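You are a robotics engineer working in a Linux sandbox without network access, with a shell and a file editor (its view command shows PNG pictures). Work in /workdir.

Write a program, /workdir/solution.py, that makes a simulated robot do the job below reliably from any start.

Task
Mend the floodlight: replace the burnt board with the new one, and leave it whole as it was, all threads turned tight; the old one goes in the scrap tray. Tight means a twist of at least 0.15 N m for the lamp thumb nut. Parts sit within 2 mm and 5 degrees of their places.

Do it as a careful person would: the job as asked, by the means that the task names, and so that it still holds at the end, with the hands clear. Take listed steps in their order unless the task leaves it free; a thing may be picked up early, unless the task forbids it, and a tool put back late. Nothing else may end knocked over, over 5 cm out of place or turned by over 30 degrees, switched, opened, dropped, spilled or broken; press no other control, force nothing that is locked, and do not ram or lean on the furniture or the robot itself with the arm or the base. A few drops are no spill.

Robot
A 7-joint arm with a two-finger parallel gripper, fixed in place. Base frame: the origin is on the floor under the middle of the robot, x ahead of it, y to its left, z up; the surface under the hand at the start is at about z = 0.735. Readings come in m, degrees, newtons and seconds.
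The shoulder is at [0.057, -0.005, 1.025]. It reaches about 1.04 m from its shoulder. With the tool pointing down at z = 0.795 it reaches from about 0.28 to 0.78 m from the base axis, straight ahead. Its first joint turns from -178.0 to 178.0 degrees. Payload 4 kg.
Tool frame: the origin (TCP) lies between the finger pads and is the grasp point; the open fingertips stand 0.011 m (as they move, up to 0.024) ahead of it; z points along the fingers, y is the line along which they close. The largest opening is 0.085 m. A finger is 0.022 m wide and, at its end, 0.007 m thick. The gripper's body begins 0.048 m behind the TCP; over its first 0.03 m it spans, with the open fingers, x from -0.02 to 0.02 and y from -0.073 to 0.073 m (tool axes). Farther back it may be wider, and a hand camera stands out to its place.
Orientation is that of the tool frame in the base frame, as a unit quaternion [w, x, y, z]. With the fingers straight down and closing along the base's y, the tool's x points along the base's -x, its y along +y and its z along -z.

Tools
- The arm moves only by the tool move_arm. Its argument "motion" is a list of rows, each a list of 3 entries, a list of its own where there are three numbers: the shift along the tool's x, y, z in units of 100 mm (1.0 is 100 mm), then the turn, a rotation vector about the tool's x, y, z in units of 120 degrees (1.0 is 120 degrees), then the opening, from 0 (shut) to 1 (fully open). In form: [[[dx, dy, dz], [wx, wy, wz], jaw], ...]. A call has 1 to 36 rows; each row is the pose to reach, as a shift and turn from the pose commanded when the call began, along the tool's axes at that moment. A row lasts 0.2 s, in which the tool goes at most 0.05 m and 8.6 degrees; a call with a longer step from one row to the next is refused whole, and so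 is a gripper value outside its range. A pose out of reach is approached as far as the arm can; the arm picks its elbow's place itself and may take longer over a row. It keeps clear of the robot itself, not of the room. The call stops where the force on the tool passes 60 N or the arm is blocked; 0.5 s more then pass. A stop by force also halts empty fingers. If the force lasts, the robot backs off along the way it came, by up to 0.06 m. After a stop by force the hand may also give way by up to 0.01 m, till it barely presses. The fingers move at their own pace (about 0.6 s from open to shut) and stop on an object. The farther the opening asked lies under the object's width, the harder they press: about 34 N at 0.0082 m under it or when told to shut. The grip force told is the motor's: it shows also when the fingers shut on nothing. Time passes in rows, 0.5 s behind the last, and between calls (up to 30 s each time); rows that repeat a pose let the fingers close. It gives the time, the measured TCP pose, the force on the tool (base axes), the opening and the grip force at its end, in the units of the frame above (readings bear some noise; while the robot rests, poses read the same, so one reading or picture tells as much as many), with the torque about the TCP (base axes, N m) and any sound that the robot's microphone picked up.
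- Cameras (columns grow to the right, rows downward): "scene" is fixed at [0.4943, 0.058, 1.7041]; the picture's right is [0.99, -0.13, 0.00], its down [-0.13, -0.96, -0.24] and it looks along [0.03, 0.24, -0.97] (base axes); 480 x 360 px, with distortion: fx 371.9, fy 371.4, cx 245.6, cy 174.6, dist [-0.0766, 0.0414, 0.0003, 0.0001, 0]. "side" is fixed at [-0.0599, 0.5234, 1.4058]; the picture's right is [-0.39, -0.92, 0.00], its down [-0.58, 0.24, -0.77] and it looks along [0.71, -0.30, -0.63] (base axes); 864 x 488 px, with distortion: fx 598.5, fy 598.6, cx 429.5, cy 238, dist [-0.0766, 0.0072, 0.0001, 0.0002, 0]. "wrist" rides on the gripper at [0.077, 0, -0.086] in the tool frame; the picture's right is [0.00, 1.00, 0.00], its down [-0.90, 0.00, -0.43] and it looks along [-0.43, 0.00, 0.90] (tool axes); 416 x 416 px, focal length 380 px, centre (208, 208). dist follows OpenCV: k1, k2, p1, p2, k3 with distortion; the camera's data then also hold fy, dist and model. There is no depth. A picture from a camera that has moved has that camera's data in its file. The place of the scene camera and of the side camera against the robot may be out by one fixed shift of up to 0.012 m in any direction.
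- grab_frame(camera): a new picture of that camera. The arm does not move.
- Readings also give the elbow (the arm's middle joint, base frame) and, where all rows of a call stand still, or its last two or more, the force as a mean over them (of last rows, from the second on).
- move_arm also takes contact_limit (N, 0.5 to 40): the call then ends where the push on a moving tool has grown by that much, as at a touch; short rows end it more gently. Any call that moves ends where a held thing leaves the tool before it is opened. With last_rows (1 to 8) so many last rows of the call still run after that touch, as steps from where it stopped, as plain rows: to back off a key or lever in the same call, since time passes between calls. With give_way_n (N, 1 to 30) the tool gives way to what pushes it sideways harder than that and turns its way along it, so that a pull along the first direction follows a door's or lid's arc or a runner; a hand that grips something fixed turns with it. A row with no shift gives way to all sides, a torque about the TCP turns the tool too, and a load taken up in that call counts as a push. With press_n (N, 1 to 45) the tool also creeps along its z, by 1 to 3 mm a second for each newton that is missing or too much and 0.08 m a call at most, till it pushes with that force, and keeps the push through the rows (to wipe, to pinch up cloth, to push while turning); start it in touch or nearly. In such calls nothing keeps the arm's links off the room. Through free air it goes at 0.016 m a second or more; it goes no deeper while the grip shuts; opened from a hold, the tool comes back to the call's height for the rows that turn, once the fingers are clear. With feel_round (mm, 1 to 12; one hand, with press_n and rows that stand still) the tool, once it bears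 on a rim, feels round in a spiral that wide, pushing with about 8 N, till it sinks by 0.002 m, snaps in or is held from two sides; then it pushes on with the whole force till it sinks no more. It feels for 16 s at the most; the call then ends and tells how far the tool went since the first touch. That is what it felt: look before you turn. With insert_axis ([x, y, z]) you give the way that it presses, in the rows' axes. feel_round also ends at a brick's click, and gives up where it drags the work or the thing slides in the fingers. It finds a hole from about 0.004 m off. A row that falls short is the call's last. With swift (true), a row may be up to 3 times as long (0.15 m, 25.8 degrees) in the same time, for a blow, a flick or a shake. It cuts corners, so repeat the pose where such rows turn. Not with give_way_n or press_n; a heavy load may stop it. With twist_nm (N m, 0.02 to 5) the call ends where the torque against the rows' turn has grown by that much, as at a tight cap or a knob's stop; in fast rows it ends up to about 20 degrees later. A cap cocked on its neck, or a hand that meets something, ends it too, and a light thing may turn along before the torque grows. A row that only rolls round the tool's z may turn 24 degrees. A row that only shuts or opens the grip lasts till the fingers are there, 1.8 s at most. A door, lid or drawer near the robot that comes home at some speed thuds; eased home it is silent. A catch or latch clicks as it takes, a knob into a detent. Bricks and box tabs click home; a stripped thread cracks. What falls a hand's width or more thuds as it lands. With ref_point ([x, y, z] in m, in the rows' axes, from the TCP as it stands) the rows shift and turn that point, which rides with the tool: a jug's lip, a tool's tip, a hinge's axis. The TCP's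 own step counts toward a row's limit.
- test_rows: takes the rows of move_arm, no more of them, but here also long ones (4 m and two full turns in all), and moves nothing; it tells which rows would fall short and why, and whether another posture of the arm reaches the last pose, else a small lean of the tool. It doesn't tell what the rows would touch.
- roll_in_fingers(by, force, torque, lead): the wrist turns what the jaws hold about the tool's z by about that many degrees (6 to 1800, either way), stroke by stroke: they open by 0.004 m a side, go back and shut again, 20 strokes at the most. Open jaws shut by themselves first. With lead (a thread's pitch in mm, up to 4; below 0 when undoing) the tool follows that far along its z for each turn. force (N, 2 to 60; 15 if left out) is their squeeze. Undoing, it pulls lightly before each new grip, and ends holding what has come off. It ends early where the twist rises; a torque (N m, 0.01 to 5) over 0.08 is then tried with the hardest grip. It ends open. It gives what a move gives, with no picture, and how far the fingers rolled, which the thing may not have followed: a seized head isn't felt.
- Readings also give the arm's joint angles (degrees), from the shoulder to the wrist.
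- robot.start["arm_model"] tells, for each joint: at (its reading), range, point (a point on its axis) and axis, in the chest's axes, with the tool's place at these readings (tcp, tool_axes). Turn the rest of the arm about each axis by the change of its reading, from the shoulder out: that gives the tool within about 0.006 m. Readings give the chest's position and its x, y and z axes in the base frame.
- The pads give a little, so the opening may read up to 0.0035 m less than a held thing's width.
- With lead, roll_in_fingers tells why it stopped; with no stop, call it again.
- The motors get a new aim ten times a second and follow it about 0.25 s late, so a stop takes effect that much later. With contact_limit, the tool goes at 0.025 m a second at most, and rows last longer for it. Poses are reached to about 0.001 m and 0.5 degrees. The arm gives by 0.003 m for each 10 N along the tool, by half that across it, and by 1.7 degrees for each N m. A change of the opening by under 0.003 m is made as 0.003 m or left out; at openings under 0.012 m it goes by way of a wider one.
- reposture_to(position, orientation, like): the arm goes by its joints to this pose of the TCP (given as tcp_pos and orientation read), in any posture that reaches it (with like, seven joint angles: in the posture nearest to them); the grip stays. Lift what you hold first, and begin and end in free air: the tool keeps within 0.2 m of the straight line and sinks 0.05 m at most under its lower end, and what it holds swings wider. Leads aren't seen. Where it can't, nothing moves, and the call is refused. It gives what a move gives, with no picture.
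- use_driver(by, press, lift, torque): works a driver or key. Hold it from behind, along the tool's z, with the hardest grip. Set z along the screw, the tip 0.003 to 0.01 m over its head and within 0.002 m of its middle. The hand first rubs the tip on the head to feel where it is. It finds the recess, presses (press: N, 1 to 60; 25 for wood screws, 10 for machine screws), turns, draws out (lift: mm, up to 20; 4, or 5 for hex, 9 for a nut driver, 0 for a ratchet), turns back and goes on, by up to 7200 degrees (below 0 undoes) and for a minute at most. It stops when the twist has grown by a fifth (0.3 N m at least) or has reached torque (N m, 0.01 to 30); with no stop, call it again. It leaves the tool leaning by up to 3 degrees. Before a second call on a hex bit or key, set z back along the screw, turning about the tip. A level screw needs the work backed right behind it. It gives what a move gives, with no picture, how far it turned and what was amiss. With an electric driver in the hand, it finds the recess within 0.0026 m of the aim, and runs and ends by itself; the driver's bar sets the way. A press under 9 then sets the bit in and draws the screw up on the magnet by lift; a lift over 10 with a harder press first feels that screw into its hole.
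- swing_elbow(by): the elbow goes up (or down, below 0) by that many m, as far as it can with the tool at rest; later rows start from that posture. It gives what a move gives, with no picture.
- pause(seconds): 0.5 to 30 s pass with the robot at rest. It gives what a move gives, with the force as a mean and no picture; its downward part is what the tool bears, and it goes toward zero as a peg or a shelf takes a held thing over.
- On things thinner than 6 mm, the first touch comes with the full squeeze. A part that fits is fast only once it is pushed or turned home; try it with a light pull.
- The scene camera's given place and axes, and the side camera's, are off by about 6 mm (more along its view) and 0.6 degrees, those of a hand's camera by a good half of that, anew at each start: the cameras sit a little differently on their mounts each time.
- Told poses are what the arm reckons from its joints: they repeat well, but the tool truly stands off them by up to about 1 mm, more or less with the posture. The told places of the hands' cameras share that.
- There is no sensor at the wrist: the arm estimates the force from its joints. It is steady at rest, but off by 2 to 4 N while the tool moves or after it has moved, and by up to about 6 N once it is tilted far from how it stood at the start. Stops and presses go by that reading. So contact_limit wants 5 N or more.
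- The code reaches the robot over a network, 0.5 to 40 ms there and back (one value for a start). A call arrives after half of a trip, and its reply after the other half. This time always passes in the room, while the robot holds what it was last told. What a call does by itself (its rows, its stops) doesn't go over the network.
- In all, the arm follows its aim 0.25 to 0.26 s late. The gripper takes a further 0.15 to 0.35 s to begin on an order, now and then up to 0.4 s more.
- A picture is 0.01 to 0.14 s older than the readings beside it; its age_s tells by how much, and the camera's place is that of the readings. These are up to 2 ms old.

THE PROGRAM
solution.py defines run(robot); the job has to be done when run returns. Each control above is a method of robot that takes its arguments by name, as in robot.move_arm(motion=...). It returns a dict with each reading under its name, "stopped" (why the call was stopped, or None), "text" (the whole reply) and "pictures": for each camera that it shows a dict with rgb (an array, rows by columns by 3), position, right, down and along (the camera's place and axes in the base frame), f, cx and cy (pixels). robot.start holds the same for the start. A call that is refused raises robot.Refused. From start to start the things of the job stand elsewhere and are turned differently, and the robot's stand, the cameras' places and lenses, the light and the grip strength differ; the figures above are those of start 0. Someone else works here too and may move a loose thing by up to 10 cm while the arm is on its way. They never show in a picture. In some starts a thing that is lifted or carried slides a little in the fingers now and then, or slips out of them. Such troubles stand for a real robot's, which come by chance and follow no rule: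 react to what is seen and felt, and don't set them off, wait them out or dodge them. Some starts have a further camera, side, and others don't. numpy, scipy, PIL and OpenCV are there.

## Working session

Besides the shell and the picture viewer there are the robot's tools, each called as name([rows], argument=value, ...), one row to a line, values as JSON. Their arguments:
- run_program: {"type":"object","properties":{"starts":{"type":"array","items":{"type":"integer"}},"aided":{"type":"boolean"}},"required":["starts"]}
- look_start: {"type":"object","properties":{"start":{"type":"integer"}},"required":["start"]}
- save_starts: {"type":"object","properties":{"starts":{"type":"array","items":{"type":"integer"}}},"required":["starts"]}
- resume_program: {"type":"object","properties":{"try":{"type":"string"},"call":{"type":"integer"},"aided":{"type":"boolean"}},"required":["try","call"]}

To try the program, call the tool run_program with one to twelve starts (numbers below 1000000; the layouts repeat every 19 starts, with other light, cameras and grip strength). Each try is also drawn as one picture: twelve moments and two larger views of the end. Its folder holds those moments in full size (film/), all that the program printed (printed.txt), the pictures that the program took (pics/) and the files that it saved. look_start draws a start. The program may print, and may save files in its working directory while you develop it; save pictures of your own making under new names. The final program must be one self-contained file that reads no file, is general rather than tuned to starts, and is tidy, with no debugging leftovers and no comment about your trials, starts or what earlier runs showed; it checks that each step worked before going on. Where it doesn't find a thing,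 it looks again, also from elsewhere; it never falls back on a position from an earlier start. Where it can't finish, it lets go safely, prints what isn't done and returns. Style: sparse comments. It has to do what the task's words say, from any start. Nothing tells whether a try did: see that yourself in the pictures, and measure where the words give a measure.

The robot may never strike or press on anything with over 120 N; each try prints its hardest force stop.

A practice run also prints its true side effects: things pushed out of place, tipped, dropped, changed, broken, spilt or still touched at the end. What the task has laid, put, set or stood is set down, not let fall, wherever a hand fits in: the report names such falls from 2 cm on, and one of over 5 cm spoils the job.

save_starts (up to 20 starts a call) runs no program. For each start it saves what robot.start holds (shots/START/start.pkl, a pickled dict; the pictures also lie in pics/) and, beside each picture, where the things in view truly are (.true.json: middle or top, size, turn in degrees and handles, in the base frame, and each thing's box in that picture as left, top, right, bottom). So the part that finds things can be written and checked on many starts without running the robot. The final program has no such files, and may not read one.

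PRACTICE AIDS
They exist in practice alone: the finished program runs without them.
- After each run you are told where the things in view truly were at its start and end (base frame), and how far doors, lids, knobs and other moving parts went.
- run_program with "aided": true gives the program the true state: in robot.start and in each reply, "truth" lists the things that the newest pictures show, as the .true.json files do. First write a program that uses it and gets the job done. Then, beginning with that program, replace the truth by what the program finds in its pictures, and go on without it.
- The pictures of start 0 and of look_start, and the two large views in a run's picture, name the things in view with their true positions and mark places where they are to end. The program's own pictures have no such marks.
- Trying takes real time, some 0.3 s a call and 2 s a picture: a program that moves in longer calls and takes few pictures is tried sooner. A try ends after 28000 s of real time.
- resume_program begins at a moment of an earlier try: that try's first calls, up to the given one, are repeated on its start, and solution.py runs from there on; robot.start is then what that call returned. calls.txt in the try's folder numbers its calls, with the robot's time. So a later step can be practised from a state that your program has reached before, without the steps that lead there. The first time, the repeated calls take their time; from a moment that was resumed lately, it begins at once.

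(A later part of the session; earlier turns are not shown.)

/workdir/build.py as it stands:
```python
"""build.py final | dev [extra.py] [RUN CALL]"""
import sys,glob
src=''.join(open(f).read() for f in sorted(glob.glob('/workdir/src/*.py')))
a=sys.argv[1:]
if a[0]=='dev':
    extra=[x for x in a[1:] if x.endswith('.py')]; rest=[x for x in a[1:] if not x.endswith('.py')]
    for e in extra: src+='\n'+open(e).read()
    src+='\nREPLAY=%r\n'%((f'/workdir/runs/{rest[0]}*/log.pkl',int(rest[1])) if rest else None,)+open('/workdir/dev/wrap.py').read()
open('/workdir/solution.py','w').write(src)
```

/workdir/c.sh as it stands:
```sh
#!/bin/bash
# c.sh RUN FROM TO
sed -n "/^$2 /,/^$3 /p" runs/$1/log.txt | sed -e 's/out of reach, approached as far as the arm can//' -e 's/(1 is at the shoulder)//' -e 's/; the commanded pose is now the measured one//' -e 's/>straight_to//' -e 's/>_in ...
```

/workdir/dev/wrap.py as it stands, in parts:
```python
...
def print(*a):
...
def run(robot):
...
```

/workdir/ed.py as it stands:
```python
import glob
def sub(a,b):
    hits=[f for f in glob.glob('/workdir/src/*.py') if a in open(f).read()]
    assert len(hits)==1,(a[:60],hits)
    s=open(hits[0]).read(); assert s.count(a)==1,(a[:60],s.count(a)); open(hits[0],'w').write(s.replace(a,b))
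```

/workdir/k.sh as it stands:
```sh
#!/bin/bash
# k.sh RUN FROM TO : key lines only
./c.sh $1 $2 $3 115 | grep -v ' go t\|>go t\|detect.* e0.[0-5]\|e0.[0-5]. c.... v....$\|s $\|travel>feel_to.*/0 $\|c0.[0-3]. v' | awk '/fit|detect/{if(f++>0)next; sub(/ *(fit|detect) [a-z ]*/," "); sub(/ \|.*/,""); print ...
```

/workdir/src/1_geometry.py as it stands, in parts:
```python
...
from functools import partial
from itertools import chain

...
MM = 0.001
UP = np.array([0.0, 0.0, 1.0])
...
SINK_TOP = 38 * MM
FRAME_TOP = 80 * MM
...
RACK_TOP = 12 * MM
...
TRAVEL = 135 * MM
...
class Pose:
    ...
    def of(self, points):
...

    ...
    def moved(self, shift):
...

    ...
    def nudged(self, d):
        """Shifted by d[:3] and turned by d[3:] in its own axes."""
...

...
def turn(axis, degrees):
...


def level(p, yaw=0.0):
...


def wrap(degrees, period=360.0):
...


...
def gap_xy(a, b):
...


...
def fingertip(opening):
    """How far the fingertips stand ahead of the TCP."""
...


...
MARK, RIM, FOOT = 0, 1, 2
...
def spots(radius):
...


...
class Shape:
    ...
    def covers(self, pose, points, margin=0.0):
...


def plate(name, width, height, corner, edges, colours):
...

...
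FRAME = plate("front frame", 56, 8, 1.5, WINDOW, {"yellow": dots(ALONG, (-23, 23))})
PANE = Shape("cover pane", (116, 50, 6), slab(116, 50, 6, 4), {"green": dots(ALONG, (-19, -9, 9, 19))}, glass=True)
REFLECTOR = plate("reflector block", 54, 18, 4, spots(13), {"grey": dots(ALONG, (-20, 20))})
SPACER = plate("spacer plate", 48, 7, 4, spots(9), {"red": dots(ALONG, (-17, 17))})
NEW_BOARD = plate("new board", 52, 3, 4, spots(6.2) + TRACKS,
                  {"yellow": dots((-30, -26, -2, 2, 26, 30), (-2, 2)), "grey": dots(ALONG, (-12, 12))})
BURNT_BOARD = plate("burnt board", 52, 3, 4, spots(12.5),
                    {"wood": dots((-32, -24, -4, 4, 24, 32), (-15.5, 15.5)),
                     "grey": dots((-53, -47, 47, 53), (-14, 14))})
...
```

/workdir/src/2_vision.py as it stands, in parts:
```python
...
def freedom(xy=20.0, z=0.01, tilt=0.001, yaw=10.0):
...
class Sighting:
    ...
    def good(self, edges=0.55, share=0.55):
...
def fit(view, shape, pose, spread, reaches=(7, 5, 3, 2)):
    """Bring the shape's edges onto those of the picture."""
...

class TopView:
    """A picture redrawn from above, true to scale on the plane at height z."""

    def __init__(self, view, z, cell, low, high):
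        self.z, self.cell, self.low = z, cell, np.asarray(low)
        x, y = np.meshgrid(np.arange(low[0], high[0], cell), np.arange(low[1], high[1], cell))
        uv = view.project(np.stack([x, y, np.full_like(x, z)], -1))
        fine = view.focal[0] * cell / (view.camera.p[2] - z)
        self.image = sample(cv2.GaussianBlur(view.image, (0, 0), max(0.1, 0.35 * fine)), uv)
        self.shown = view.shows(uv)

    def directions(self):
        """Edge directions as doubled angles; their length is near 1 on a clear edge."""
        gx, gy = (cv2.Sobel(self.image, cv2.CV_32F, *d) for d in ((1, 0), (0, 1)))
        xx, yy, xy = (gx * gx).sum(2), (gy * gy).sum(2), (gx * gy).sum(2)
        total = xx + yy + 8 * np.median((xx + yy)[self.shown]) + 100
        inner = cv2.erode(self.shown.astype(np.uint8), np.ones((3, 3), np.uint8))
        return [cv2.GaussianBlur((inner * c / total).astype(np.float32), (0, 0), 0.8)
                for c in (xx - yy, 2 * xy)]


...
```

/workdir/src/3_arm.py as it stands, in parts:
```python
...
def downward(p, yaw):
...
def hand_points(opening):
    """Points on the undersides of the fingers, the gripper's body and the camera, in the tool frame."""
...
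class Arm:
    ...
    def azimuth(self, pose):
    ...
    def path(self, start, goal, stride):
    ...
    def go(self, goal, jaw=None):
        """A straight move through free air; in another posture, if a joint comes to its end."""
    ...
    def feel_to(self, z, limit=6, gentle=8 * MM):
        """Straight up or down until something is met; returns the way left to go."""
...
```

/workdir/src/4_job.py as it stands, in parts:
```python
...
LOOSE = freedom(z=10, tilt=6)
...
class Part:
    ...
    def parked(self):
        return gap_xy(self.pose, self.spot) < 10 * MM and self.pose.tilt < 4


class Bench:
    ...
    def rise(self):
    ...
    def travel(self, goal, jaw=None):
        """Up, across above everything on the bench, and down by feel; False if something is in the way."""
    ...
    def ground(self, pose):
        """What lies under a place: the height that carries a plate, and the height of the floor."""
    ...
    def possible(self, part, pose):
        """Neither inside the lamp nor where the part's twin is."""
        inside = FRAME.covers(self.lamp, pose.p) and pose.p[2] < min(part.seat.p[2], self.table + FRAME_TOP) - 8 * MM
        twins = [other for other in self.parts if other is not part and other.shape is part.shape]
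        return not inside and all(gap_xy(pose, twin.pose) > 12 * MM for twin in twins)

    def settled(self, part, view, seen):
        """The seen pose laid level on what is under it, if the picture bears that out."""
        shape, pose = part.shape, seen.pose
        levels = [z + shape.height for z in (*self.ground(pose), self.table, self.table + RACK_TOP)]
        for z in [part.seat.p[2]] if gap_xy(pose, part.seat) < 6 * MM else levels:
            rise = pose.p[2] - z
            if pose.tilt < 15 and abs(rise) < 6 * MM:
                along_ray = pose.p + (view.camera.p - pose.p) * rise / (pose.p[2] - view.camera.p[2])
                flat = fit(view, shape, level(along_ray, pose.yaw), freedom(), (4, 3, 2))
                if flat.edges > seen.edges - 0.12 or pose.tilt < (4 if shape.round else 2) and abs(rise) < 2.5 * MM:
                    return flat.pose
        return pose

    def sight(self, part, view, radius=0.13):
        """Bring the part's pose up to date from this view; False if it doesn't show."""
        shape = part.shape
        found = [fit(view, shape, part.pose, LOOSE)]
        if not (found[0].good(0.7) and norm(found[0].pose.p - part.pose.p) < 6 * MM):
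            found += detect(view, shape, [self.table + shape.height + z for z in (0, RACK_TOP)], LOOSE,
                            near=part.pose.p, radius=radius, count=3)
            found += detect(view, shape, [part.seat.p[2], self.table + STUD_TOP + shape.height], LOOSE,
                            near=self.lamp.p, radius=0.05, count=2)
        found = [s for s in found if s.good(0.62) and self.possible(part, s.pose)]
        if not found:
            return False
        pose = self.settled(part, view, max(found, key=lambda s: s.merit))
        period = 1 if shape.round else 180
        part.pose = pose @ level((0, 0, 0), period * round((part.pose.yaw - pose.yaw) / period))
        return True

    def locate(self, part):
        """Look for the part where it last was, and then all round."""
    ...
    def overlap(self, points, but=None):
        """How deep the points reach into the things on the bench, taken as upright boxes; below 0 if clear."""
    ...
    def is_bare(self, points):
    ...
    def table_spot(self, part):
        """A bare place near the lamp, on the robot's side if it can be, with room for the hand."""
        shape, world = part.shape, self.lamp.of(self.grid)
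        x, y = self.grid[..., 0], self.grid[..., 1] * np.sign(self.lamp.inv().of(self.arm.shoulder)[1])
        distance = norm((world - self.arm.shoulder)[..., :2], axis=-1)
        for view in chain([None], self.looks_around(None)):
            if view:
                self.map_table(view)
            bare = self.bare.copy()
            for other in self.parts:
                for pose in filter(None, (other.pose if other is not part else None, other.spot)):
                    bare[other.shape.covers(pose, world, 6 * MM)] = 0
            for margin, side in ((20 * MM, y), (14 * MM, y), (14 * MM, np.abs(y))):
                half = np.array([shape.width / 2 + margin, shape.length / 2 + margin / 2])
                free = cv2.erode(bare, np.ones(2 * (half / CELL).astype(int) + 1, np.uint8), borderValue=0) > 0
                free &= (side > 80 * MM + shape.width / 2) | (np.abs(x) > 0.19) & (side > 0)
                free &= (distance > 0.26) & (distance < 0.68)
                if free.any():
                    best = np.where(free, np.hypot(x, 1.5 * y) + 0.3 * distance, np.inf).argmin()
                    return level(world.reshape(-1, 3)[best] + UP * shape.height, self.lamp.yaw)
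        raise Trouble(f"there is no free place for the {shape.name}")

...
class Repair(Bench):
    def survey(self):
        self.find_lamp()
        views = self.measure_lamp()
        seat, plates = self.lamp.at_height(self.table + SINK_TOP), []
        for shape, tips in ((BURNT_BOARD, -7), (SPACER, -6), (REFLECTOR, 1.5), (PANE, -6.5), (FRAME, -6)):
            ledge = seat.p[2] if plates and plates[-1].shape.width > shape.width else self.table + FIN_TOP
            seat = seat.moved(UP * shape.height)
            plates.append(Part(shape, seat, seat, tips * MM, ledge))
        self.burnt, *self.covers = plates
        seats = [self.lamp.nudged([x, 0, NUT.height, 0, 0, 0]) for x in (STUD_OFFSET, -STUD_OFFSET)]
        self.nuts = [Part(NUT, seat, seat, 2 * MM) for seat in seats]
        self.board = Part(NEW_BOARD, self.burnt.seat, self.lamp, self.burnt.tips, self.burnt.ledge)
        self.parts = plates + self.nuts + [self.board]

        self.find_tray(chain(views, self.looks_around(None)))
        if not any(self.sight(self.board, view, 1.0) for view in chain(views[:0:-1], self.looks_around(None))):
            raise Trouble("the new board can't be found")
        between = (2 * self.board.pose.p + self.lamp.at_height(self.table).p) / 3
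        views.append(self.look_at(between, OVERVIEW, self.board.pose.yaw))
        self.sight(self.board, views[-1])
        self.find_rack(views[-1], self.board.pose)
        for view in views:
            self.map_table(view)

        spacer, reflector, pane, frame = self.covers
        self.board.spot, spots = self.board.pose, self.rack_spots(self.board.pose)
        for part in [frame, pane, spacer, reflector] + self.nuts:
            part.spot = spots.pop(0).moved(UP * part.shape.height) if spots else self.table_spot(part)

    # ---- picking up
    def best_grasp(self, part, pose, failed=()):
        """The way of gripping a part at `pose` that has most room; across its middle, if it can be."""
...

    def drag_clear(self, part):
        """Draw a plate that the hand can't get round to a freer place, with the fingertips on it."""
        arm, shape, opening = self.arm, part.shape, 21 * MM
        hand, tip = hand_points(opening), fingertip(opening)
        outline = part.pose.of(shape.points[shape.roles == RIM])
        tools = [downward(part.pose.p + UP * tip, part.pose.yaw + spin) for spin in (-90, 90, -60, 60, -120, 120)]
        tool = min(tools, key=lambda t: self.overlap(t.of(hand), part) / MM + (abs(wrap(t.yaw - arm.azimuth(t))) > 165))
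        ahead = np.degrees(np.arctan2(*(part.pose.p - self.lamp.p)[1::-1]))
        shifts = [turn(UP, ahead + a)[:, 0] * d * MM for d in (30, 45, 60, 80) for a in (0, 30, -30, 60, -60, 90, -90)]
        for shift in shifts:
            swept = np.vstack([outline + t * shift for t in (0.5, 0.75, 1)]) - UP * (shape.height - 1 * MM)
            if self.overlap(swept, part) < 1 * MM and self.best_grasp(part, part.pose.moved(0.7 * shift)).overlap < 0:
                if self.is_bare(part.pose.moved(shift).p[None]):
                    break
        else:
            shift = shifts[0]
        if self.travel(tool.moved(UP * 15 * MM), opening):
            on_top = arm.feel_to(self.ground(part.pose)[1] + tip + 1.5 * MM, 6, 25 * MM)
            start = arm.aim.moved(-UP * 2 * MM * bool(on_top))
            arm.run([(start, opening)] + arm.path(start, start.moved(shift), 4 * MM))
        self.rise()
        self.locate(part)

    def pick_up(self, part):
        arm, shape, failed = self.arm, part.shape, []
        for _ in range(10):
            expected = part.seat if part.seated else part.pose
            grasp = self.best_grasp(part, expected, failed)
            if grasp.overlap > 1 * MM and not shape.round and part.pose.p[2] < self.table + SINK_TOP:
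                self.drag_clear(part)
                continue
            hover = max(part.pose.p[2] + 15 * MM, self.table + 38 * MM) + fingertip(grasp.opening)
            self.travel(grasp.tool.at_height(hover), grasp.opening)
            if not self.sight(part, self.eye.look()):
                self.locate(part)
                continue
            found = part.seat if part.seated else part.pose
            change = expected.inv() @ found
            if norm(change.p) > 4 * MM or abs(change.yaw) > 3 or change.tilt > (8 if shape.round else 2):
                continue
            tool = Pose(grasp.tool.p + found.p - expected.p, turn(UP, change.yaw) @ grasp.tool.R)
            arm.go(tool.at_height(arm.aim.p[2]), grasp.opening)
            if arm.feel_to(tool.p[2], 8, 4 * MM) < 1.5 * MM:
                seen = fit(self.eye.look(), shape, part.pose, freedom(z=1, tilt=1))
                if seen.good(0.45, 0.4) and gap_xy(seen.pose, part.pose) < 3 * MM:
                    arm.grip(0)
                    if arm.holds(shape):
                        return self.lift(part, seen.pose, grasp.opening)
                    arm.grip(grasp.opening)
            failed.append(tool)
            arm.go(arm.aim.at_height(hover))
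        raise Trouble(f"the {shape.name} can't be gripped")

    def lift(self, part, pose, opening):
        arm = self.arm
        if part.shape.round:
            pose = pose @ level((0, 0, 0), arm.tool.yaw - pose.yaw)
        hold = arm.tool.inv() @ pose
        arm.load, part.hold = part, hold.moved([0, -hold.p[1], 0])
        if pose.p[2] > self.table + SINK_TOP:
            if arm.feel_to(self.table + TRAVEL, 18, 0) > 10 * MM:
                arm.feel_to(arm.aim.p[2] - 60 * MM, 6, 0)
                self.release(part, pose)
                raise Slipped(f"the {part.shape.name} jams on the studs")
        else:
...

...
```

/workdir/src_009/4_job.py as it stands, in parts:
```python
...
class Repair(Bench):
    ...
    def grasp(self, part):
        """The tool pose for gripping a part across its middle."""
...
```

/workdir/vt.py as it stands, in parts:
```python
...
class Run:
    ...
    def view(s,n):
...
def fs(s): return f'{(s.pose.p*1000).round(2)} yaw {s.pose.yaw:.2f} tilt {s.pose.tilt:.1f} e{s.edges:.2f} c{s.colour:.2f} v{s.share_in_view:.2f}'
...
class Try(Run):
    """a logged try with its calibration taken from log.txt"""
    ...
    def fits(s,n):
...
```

```bash
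cd /workdir && cp -r src src_013 && python3 - <<'E'
from ed import sub
sub('''class TopView:''','''def fit_leaning(view, shape, seen):
    """A clearly better sighting of a plate that doesn't lie level, or else the given one."""
    best = seen
    for _ in range(3):
        if best.edges > 0.9:
            break
        starts = [best.pose.nudged([0, 0, 0, *np.radians([roll, pitch, 0])])
                  for roll, pitch in ((0, 0), (0, -14), (0, 14), (-14, 0), (14, 0))]
        best = max([best] + [fit(view, shape, start, freedom(z=15, tilt=12), (24, 16, 11, 7, 5, 3, 2))
                             for start in starts], key=lambda s: s.merit)
    return best if best.good(max(0.85, seen.edges + 0.12), 0.72) else seen


class TopView:''')
sub('''        """Neither inside the lamp nor where the part's twin is."""
        inside = FRAME.covers(self.lamp, pose.p) and pose.p[2] < min(part.seat.p[2], self.table + FRAME_TOP) - 8 * MM
        twins = [other for other in self.parts if other is not part and other.shape is part.shape]
        return not inside and all(gap_xy(pose, twin.pose) > 12 * MM for twin in twins)
''','''        """Not inside the table, the lamp or another part."""
        top, bottom = pose.p[2], pose.p[2] - part.shape.height
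        in_lamp = FRAME.covers(self.lamp, pose.p) and top < min(part.seat.p[2], self.table + FRAME_TOP) - 8 * MM
        for other in self.parts:
            if other is not part and gap_xy(pose, other.pose) < 12 * MM:
                shared = min(top - other.pose.p[2] + other.shape.height, other.pose.p[2] - bottom)
                if shared > 4 * MM or other.shape is part.shape:
                    return False
        return not in_lamp and bottom > self.table - 6 * MM
''')
sub('''        levels = [z + shape.height for z in (*self.ground(pose), self.table, self.table + RACK_TOP)]
''','''        levels = [z + shape.height for z in (*self.ground(pose), self.table, self.table + RACK_TOP)]
        if part.spot and gap_xy(pose, part.spot) < 20 * MM:
            levels.insert(0, part.spot.p[2])
''')
sub('''        found = [s for s in found if s.good(0.62) and self.possible(part, s.pose)]
        if not found:
            return False
        pose = self.settled(part, view, max(found, key=lambda s: s.merit))
        period = 1 if shape.round else 180
        part.pose = pose @ level((0, 0, 0), period * round((part.pose.yaw - pose.yaw) / period))
        return True
''','''        found.sort(key=lambda s: -s.merit)
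        if not shape.round and found[0].edges < 0.9:
            found = sorted((fit_leaning(view, shape, s) for s in found[:6]), key=lambda s: -s.merit)
        for pose in (self.settled(part, view, s) for s in found if s.good(0.62)):
            if self.possible(part, pose):
                period = 1 if shape.round else 180
                part.pose = pose @ level((0, 0, 0), period * round((part.pose.yaw - pose.yaw) / period))
                return True
        return False
''')
E
cat t17.py | head -30; cat stats.py; ./k.sh 013_start53 150 330 | cut -c1-130 | head -120
```

```text
from vt import *
class Fake: pass
for name in ('009_start2','009_start6'):
    T=Try(name); rb=Fake(); rb.start=T.log[0][2]; J=Repair(rb)
    J.lamp=T.lamp; J.table=T.lamp.p[2]-FRAME_TOP
    views=[T.view(n) for n in T.pics[1:4]]
    J.find_lamp=lambda:None; J.measure_lamp=lambda:list(views)
    n=[n for n in T.pics if T.log[n][3].endswith('survey>look_at')][0]; J.look_at=lambda *a:T.view(n)
    J.survey()
    for p in J.parts: print(p.shape.name,p.spot and (J.lamp.inv().of(p.spot.p)*1000).round())
    for p in J.covers+J.nuts: p.pose=p.spot
    for p in [J.board]+J.covers+J.nuts:
        t=time.time(); g=J.best_grasp(p,p.pose); print(p.shape.name,(p.pose.inv().of(g.tool.p)*1000).round(1),round(g.tool.yaw),g.opening,g.overlap,round(time.time()-t,2))
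        if p is not J.nuts[1]: p.pose=p.seat
    p.pose=level([.381,.2637,.749],0) if name=='009_start2' else J.lamp.nudged([0,.052,-.066,0,0,0]); g=J.best_grasp(p,p.pose); print((p.pose.inv().of(g.tool.p)*1000).round(1),round(g.tool.yaw),g.opening,g.overlap)
    f=J.covers[-1]
    for y in (75,85,90,95,100):
        f.pose=J.lamp.nudged([0,y*MM,-.072,0,0,0]); p.pose=p.spot; g=J.best_grasp(f,f.pose); print(y,(f.pose.inv().of(g.tool.p)*1000).round(1),round(g.tool.yaw),g.opening,g.overlap)
import glob,re,collections,numpy as np,sys
D=collections.defaultdict(list)
for f in glob.glob('runs/'+sys.argv[1]+'*/log.txt'):
    L=open(f).read().split('\n')
    for i,l in enumerate(L[:-1]):
        m=re.match(r'(\d+) PIC ?(\S*)',l); k=re.match(r' +fit (\D+?) \[.* e(\S+) c(\S+) v(\S+)',L[i+1])
        if m and k and float(k[4])>.5 and float(k[2])>.5: D[k[1],m[2].split('>')[-1]].append([float(k[2]),float(k[3])])
for k in sorted(D):
    a=np.array(D[k]); print(k,len(a),np.percentile(a[:,0],[0,2,10,50]).round(2),np.percentile(a[:,1],[0,5]).round(2))
150 PIC [505.2 435.3 783.1] y134.8 t0.2 e0.89 c1.00 v1.00
152 pick_up>feel_to [505.4 434.5 798.1] F [0.5, 1.3, -0.9] w57.2/0 
153 PIC [505.5 435.2 782.9] y134.8 t0.2 e0.82 c1.00 v1.00
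154 pick_up>grip [505.4 434.5 798.3] F [0.2, 1.3, -0.8] w47.9/40 
155 lift>feel_to [505.6 434.4 870.3] F [1.4, 0.1, -1.6] w47.9/40 
INJECT 6 ['far', 35]
Looking again: the spacer plate slipped out of the fingers.
158 grip [481.6 460.1 869.2] F [1.4, -0.1, -1.5] w56.5/0 
159 PIC 1.2s [442.5 418.2 750.1] y136.6 t5.6 e0.94 c1.00 v0.88
161 PIC [442.7 419.2 752.8] y135.8 t7.3 e0.96 c1.00 v1.00
164 drag_clear>feel_to [443. 418.5 774.4] F [1.4, 0.7, 0.7] w20.5/0 | 18: CONTACT 
165 drag_clear>feel_to [442.8 419. 774.4] F [2.2, -0.2, 0.7] w20.5/0 | 6: CONTACT 
166 pick_up>drag_clear [414. 411.9 773. ] F [2.8, -0.7, 1.2] w20.9/0 
169 PIC 1.0s [436.4 406.1 749.9] y145.2 t8.2 e0.94 c1.00 v1.00
172 drag_clear>feel_to [436.9 406.4 773.2] F [0.4, -0.1, 1.0] w20.9/0 | 19: CONTACT 
173 drag_clear>feel_to [436.8 406.3 773. ] F [1.8, -0.2, -0.1] w20.9/0 | 8: CONTACT 
174 pick_up>drag_clear [408.5 394.6 770.6] F [1.2, 0.4, -0.2] w20.9/0 
177 PIC 1.0s [425.8 390.9 751.4] y152.2 t23.1 e0.79 c1.00 v1.00
180 drag_clear>feel_to [426.9 391.5 772. ] F [1.7, 0.0, 1.9] w21.2/0 | 20: CONTACT 
181 drag_clear>feel_to [426.7 391.2 771.9] F [2.6, 0.7, 1.1] w21.2/0 | 6: CONTACT 
182 pick_up>drag_clear [399.3 376. 769.8] F [0.4, -0.3, -1.9] w21.2/0 
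185 PIC 1.5s [422. 386.6 741.4] y158.5 t0.7 e0.94 c1.00 v1.00
188 drag_clear>feel_to [421.6 386.8 766. ] F [0.3, 0.0, -0.5] w20.5/0 | 21: CONTACT 
189 drag_clear>feel_to [421.7 387.1 765.9] F [0.8, 0.1, -1.0] w20.5/0 | 7: CONTACT 
190 pick_up>drag_clear [397.1 372.6 765.8] F [2.8, 2.4, 1.3] w20.5/0 
193 PIC 1.9s [403. 374.7 742.5] y158.9 t0.5 e0.83 c0.95 v1.00
196 PIC [402.9 374.5 741.7] y158.9 t0.3 e0.75 c0.91 v1.00
198 pick_up>feel_to [364.5 389.8 772.3] F [-0.2, 1.0, 1.9] w57.6/0 | 4: CONTACT 
199 pick_up>feel_to [364.7 389.6 772.3] F [0.7, 0.7, 1.2] w57.6/0 | 2: CONTACT 
204 drag_clear>feel_to [402.7 374.8 766.1] F [0.5, 1.0, 0.1] w21.2/0 | 21: CONTACT 
205 drag_clear>feel_to [402.7 374.9 766.1] F [1.2, 1.4, -1.1] w21.2/0 | 6: CONTACT 
206 pick_up>drag_clear [377.1 359.7 766.1] F [1.9, 0.9, 2.5] w21.2/0 
209 PIC 1.4s [393.3 364.3 741.7] y154.2 t0.6 e0.84 c0.95 v1.00
212 drag_clear>feel_to [393.5 363.8 766.1] F [0.1, 1.8, 0.8] w20.5/0 | 20: CONTACT 
213 drag_clear>feel_to [393.6 364.4 766.1] F [0.9, 0.4, -0.5] w20.5/0 | 6: CONTACT 
214 pick_up>drag_clear [368.6 348.5 766. ] F [3.6, 2.1, 4.4] w20.5/0 
217 PIC 1.2s [381. 352.3 741.9] y147.9 t0.7 e0.72 c0.95 v1.00
220 drag_clear>feel_to [380.9 353. 766.1] F [2.5, -0.4, 0.6] w21.2/0 | 20: CONTACT 
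221 drag_clear>feel_to [381.2 353.2 766. ] F [1.6, 0.3, 0.1] w21.2/0 | 7: CONTACT 
222 pick_up>drag_clear [313.5 308.3 766. ] F [1.9, 0.8, 5.9] w21.2/0 {'heard': 'thud'}
225 PIC 1.1s [332.9 313.8 740.2] y140.0 t1.8 e0.99 c1.00 v1.00
228 PIC [333.2 313.7 741.2] y139.5 t0.4 e0.98 c1.00 v1.00
230 pick_up>feel_to [332.8 313.9 757.4] F [0.6, 1.3, -1.0] w57.2/0 
231 PIC [333.4 313.7 741.4] y139.5 t0.2 e0.92 c1.00 v1.00
232 pick_up>grip [332.8 313.9 757.4] F [1.0, -0.4, -1.0] w47.9/39 
236 PIC [407.2 539.6 853.8] y138.3 t0.3 e0.89 c1.00 v0.88
 HOLD [-0.28 -0.32 16.15] [-0. -0.2 -0. ] was [-0.58 0. 15.98] [-0.2 -0.1 -0.2]
238 travel>feel_to [407.3 539.7 804.7] F [1.1, 0.4, -0.3] w47.9/40 
239 set_down>feel_to [408. 540.7 769.5] F [1.5, -0.3, -0.9] w47.9/39 | 15: CONTACT 
240 set_down>feel_to [407.5 540.8 769.5] F [0.8, 0.7, -0.5] w47.9/40 | 6: CONTACT 
241 release>grip [407.5 540. 769.3] F [0.7, 0.3, -1.9] w56.5/0 
243 PIC [407.8 539.7 753.4] y138.8 t0.7 e1.00 c1.00 v1.00
done: take off the spacer plate
246 PIC [505.8 434.7 776.6] y134.9 t0.4 e0.80 c1.00 v1.00
248 pick_up>feel_to [505. 434.8 786.5] F [1.4, -1.2, -1.2] w61.2/0 
249 PIC [505.9 434.6 776.4] y135.0 t0.4 e0.73 c1.00 v0.93
250 pick_up>grip [505. 434.8 786.7] F [1.9, -0.7, -1.0] w51.8/40 
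251 lift>feel_to [505. 435.1 870. ] F [1.0, 0.3, -0.8] w51.8/39 
INJECT 7 ['far', 40]
Looking again: the burnt board slipped out of the fingers.
254 grip [538. 412.4 870.1] F [0.4, -0.4, -1.1] w60.1/0 
255 PIC257 PIC259 PIC 4.1s [547.3 465. 759.8] y44.7 t23.0 e0.97 c1.00 v1.00
261 PIC264 PIC [547.3 465.4 762.2] y-135.6 t23.6 e0.85 c1.00 v1.00
266 pick_up>feel_to [547. 464.7 773.3] F [0.6, -0.3, -1.0] w60.8/0 
267 PIC [547.4 465.7 762.1] y-135.6 t24.1 e0.79 c1.00 v0.79
268 pick_up>grip [547. 465.5 773.3] F [0.9, 0.1, -1.0] w51.8/39 
272 PIC [695.2 306.5 858.9] y44.4 t15.2 e0.82 c1.00 v0.72
 HOLD [ 2.64 -0.03 10.76] [ 24.1 3.7 -178.3] was [ 2.06 0. 11.01] [-24.2 -2.2 178. ]
274 travel>feel_to [697.4 308.6 798.1] F [0.9, 0.6, -0.6] w51.8/40 
275 set_down>feel_to [697.3 309. 766.7] F [0.8, 1.8, -1.1] w51.8/40 | 12: CONTACT 
276 set_down>feel_to [697.4 308.9 763.8] F [1.1, -0.6, -0.1] w51.8/39 | 9: CONTACT 
277 set_down>feel_to [697.2 309.1 762.1] F [1.4, -0.6, 4.4] w51.8/40 
278 release>grip [696.8 309. 761.8] F [0.9, 0.4, -0.6] w60.8/0 
280 PIC [695.4 307.7 743.1] y43.7 t1.5 e0.97 c1.00 v1.00
282 PIC
done: lay the burnt board in the scrap tray
285 PIC [456.7 596.6 750.2] y138.0 t0.2 e0.96 c1.00 v1.00
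287 pick_up>feel_to [456.8 596.7 760.4] F [0.4, -0.1, -0.8] w60.8/0 
288 PIC [456.7 596.6 750.2] y138.0 t0.2 e0.93 c1.00 v0.97
289 pick_up>grip [456.8 596.6 760.4] F [0.2, 0.3, -1.3] w51.8/40 
293 PIC [505.3 433.9 860. ] y134.9 t0.3 e0.92 c1.00 v0.89
 HOLD [ 0.37 -0.34 10.52] [-0.2 -0. 0.1] was [ 0.05 0. 10.17] [-0.2 0.2 0.1]
295 stack>feel_to [506.1 434.3 829. ] F [2.6, 0.0, -0.7] w51.8/40 
296 PIC [505.9 434.2 818.8] y134.9 t0.2 e0.93 c1.00 v0.90
 HOLD [ 0.35 -0.34 10.51] [-0.2 0. 0.1] was [ 0.37 -0.34 10.52] [-0.2 -0. 0.1]
297 stack>feel_to [506.4 435.4 786.6] F [0.5, 1.0, 0.5] w51.8/40 | 12: CONTACT 
298 stack>feel_to [506.4 435.4 786.5] F [-0.9, -0.3, 5.1] w51.8/40 
299 release>grip [506.3 435.3 786.5] F [0.7, 0.4, -0.5] w60.8/0 
301 PIC [505.8 435.3 776.5] y134.8 t0.5 e0.97 c1.00 v1.00
done: put on the new board
304 PIC [407.9 539.7 753.3] y138.8 t0.7 e0.97 c1.00 v1.00
306 pick_up>feel_to [407.9 539.6 762. ] F [0.7, -0.3, 0.5] w56.9/0 
307 PIC [407.8 539.6 753.4] y138.8 t0.4 e0.96 c1.00 v0.84
308 pick_up>grip [408. 539.6 762.4] F [0.6, -0.4, 0.4] w47.9/39 
312 PIC [505.1 434.1 861.5] y134.8 t0.6 e0.88 c1.00 v0.77
 HOLD [ 0.33 -0.33 9.3 ] [-0.4 0.1 0. ] was [0.21 0. 8.98] [-0.2 0.5 0. ]
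314 stack>feel_to [506.5 434.7 832.2] F [2.0, 1.2, -1.0] w47.9/39 
315 PIC [506.1 434.7 823. ] y134.8 t0.4 e0.88 c1.00 v0.77
 HOLD [ 0.34 -0.33 9.3 ] [-0.2 0.1 0. ] was [ 0.33 -0.33 9.3 ] [-0.4 0.1 0. ]
316 stack>feel_to [506. 435.1 797.8] F [0.1, -0.3, 1.9] w47.9/40 
317 release>grip [506.1 435.1 794.8] F [1.2, -0.2, -0.5] w56.2/0 
319 PIC [505.2 435.1 784.6] y134.8 t0.8 e0.91 c1.00 v1.00
done: put on the spacer plate
INJECT push reflector block [ 0. 0.107 -0.062]
321 travel>feel_to [395.6 325.6 761.9] F [0.5, 0.9, -1.6] w0.0/32 
322 _inj_steps>_push [431.8 361. 761.9] F [1.3, -0.4, -1.2] w0.0/32 
327 PIC330 PIC
```

```bash
cd /workdir && python3 - <<'E'
from ed import sub
sub('''        """A bare place near the lamp, on the robot's side if it can be, with room for the hand."""''',
    '''        """A bare place out of the way, on the robot's side of the lamp if it can be, with room for the hand."""''')
sub('''np.where(free, np.hypot(x, 1.5 * y) + 0.3 * distance, np.inf)''','''np.where(free, np.hypot(x, 2 * (y - 0.12)) + 0.1 * distance, np.inf)''')
sub('''        for part in [frame, pane, spacer, reflector] + self.nuts:
            part.spot = spots.pop(0).moved(UP * part.shape.height) if spots else self.table_spot(part)
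''','''        for part in [frame, pane, spacer] + self.nuts:
            part.spot = spots.pop(0).moved(UP * part.shape.height) if spots else self.table_spot(part)
        reflector.spot = frame.spot.moved(UP * REFLECTOR.height)
''')
sub('''(REFLECTOR, 1.5)''','''(REFLECTOR, 2.5)''')
sub('''self.pose.tilt < 4
''','''self.pose.tilt < 10
''')
sub('''        """Draw a plate that the hand can't get round to a freer place, with the fingertips on it."""
        arm, shape, opening = self.arm, part.shape, 21 * MM
        hand, tip = hand_points(opening), fingertip(opening)
        outline = part.pose.of(shape.points[shape.roles == RIM])
        tools = [downward(part.pose.p + UP * tip, part.pose.yaw + spin) for spin in (-90, 90, -60, 60, -120, 120)]
        tool = min(tools, key=lambda t: self.overlap(t.of(hand), part) / MM + (abs(wrap(t.yaw - arm.azimuth(t))) > 165))
        ahead = np.degrees(np.arctan2(*(part.pose.p - self.lamp.p)[1::-1]))
        shifts = [turn(UP, ahead + a)[:, 0] * d * MM for d in (30, 45, 60, 80) for a in (0, 30, -30, 60, -60, 90, -90)]
        for shift in shifts:
            swept = np.vstack([outline + t * shift for t in (0.5, 0.75, 1)]) - UP * (shape.height - 1 * MM)
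            if self.overlap(swept, part) < 1 * MM and self.best_grasp(part, part.pose.moved(0.7 * shift)).overlap < 0:
                if self.is_bare(part.pose.moved(shift).p[None]):
                    break
        else:
            shift = shifts[0]
        if self.travel(tool.moved(UP * 15 * MM), opening):
            on_top = arm.feel_to(self.ground(part.pose)[1] + tip + 1.5 * MM, 6, 25 * MM)
            start = arm.aim.moved(-UP * 2 * MM * bool(on_top))
            arm.run([(start, opening)] + arm.path(start, start.moved(shift), 4 * MM))
        self.rise()
        self.locate(part)
''','''        """Draw a plate to a freer place with the fingertips on it; False if it has no way to go."""
        arm, opening = self.arm, 21 * MM
        shift = self.way_out(part)
        if shift is None:
            return False
        hand, tip = hand_points(opening), fingertip(opening)
        tools = [downward(part.pose.p + UP * tip, part.pose.yaw + spin) for spin in (-90, 90, -60, 60, -120, 120)]
        tool = min((t for t in tools if abs(wrap(t.yaw - arm.azimuth(t))) < 165),
                   key=lambda t: self.overlap(t.of(hand), part))
        if self.travel(tool.moved(UP * 15 * MM), opening):
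            on_top = arm.feel_to(self.ground(part.pose)[1] + tip + 1.5 * MM, 6, 25 * MM)
            rows = [(arm.aim, opening)] * 4 + arm.path(arm.aim, arm.aim.moved(shift), 3 * MM)
            arm.run(rows, **({"press_n": 8} if on_top else {}))
            arm.aim = arm.tool
        self.rise()
        self.locate(part)
        return True
''')
sub('''    def drag_clear(self, part):
''','''    def way_out(self, part):
        """The shortest free shift over the table that lets the hand get round a plate."""
        shape = part.shape
        outline = part.pose.of(shape.points[shape.roles == RIM]) - UP * (shape.height - 1 * MM)
        away = np.degrees(np.arctan2(*(part.pose.p - self.lamp.p)[1::-1]))
        for distance, angle in product((30, 45, 60, 80), (0, 30, -30, 60, -60, 90, -90)):
            shift = turn(UP, away + angle)[:, 0] * distance * MM
            swept = np.vstack([outline + t * shift for t in (0.5, 0.75, 1)])
            if (self.overlap(swept, part) < 1 * MM and self.is_bare(part.pose.moved(shift).p[None])
                    and self.best_grasp(part, part.pose.moved(0.7 * shift)).overlap < 0):
                return shift
        return None

    def drag_clear(self, part):
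''')
sub('''            if grasp.overlap > 1 * MM and not shape.round and part.pose.p[2] < self.table + SINK_TOP:
                self.drag_clear(part)
                continue
''','''            hemmed_in = grasp.overlap > 1 * MM and not shape.round and part.pose.p[2] < self.table + 32 * MM
            if hemmed_in and self.drag_clear(part):
                continue
''')
sub('''        for _ in range(10):
            expected''','''        for _ in range(14):
            expected''')
sub('from itertools import chain','from itertools import chain, product')
sub('''        if pose.p[2] > self.table + SINK_TOP:
            if arm.feel_to(self.table + TRAVEL, 18, 0)''','''        if FRAME.covers(self.lamp, pose.p):
            if arm.feel_to(self.table + TRAVEL, 18, 0)''')
E
cat > t22.py <<'E'
# replay sight() on ordinary looks: how often does the result move away from the logged one?
from vt import *
class Fake: pass
import collections
cnt=collections.Counter()
for name in sorted(glob.glob('runs/01[12]_*'))+sorted(glob.glob('runs/010_*'))[:8]:
    name=name[5:]
    try: T=Try(name+'/..'[:0])
    except Exception as e: print(name,'skip'); continue
    rb=Fake(); rb.start=T.log[0][2]; J=Repair(rb); J.lamp=T.lamp; J.table=T.lamp.p[2]-FRAME_TOP
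    for n in T.pics:
        tag=T.log[n][3]
        f=T.fits(n)
        if not f or f[0][0] not in (PANE,REFLECTOR,SPACER,FRAME,BURNT_BOARD,NEW_BOARD): continue
        k=n-1
        if 'check_hold' in tag or 'over' in tag or 'stack' in tag or 'feel_to' in T.log[k][3] and 'travel' not in T.log[k][3]: continue
        sh,pose=f[0]; v=T.view(n)
        s=fit(v,sh,pose,LOOSE); cnt[sh.name]+=1
        if s.edges<0.9:
            r=fit_leaning(v,sh,s); cnt[sh.name+' low']+=1
            if r is not s: print(name,n,tag,sh.name,fs(s),'->',fs(r))
print(cnt)
E
python3 t22.py
```

```text
011_start33 260  cover pane [330.44 481.19 757.58] yaw 141.96 tilt 3.4 e0.10 c0.55 v1.00 -> [349.21 489.41 749.77] yaw 128.86 tilt 1.8 e1.00 c0.91 v1.00
012_start28 205  spacer plate [541.21 259.08 791.78] yaw 135.41 tilt 0.8 e0.63 c1.00 v1.00 -> [539.82 258.88 785.69] yaw 135.05 tilt 0.6 e0.85 c1.00 v1.00
012_start44 288 pick_up cover pane [438.11 431.65 807.41] yaw 135.08 tilt 0.7 e0.62 c0.95 v1.00 -> [434.62 435.24 807.33] yaw 135.05 tilt 0.4 e0.94 c1.00 v1.00
010_start10 skip
010_start11 skip
010_start12 skip
010_start14 skip
010_start18 skip
Counter({'cover pane': 106, 'spacer plate': 66, 'reflector block': 64, 'front frame': 54, 'new board': 51, 'reflector block low': 40, 'burnt board': 32, 'spacer plate low': 24, 'burnt board low': 16, 'cover pane low': 16, 'new board low': 5, 'front frame low': 5})
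```

```bash
cd /workdir && cat > dev/plan.json <<'E'
{"53":{"4":["far",6],"6":["far",35],"7":["far",40],"14":["up",30]},
 "56":{"4":["far",20],"6":["far",45],"10":["up",20],"13":["up",25]},
 "57":{"3":["far",60],"4":["far",120],"5":["far",90],"14":["push",50]},
 "58":{"5":["far",200],"6":["far",55],"9":["left",60],"11":["left",30]},
 "59":{"1":["far",40],"2":["far",80],"8":["left",80],"10":["left",100],"12":["left",60]}}
E
python3 build.py dev dev/inject.py && python3 -c "import ast;ast.parse(open('solution.py').read())"
```

```text
(no output)
```

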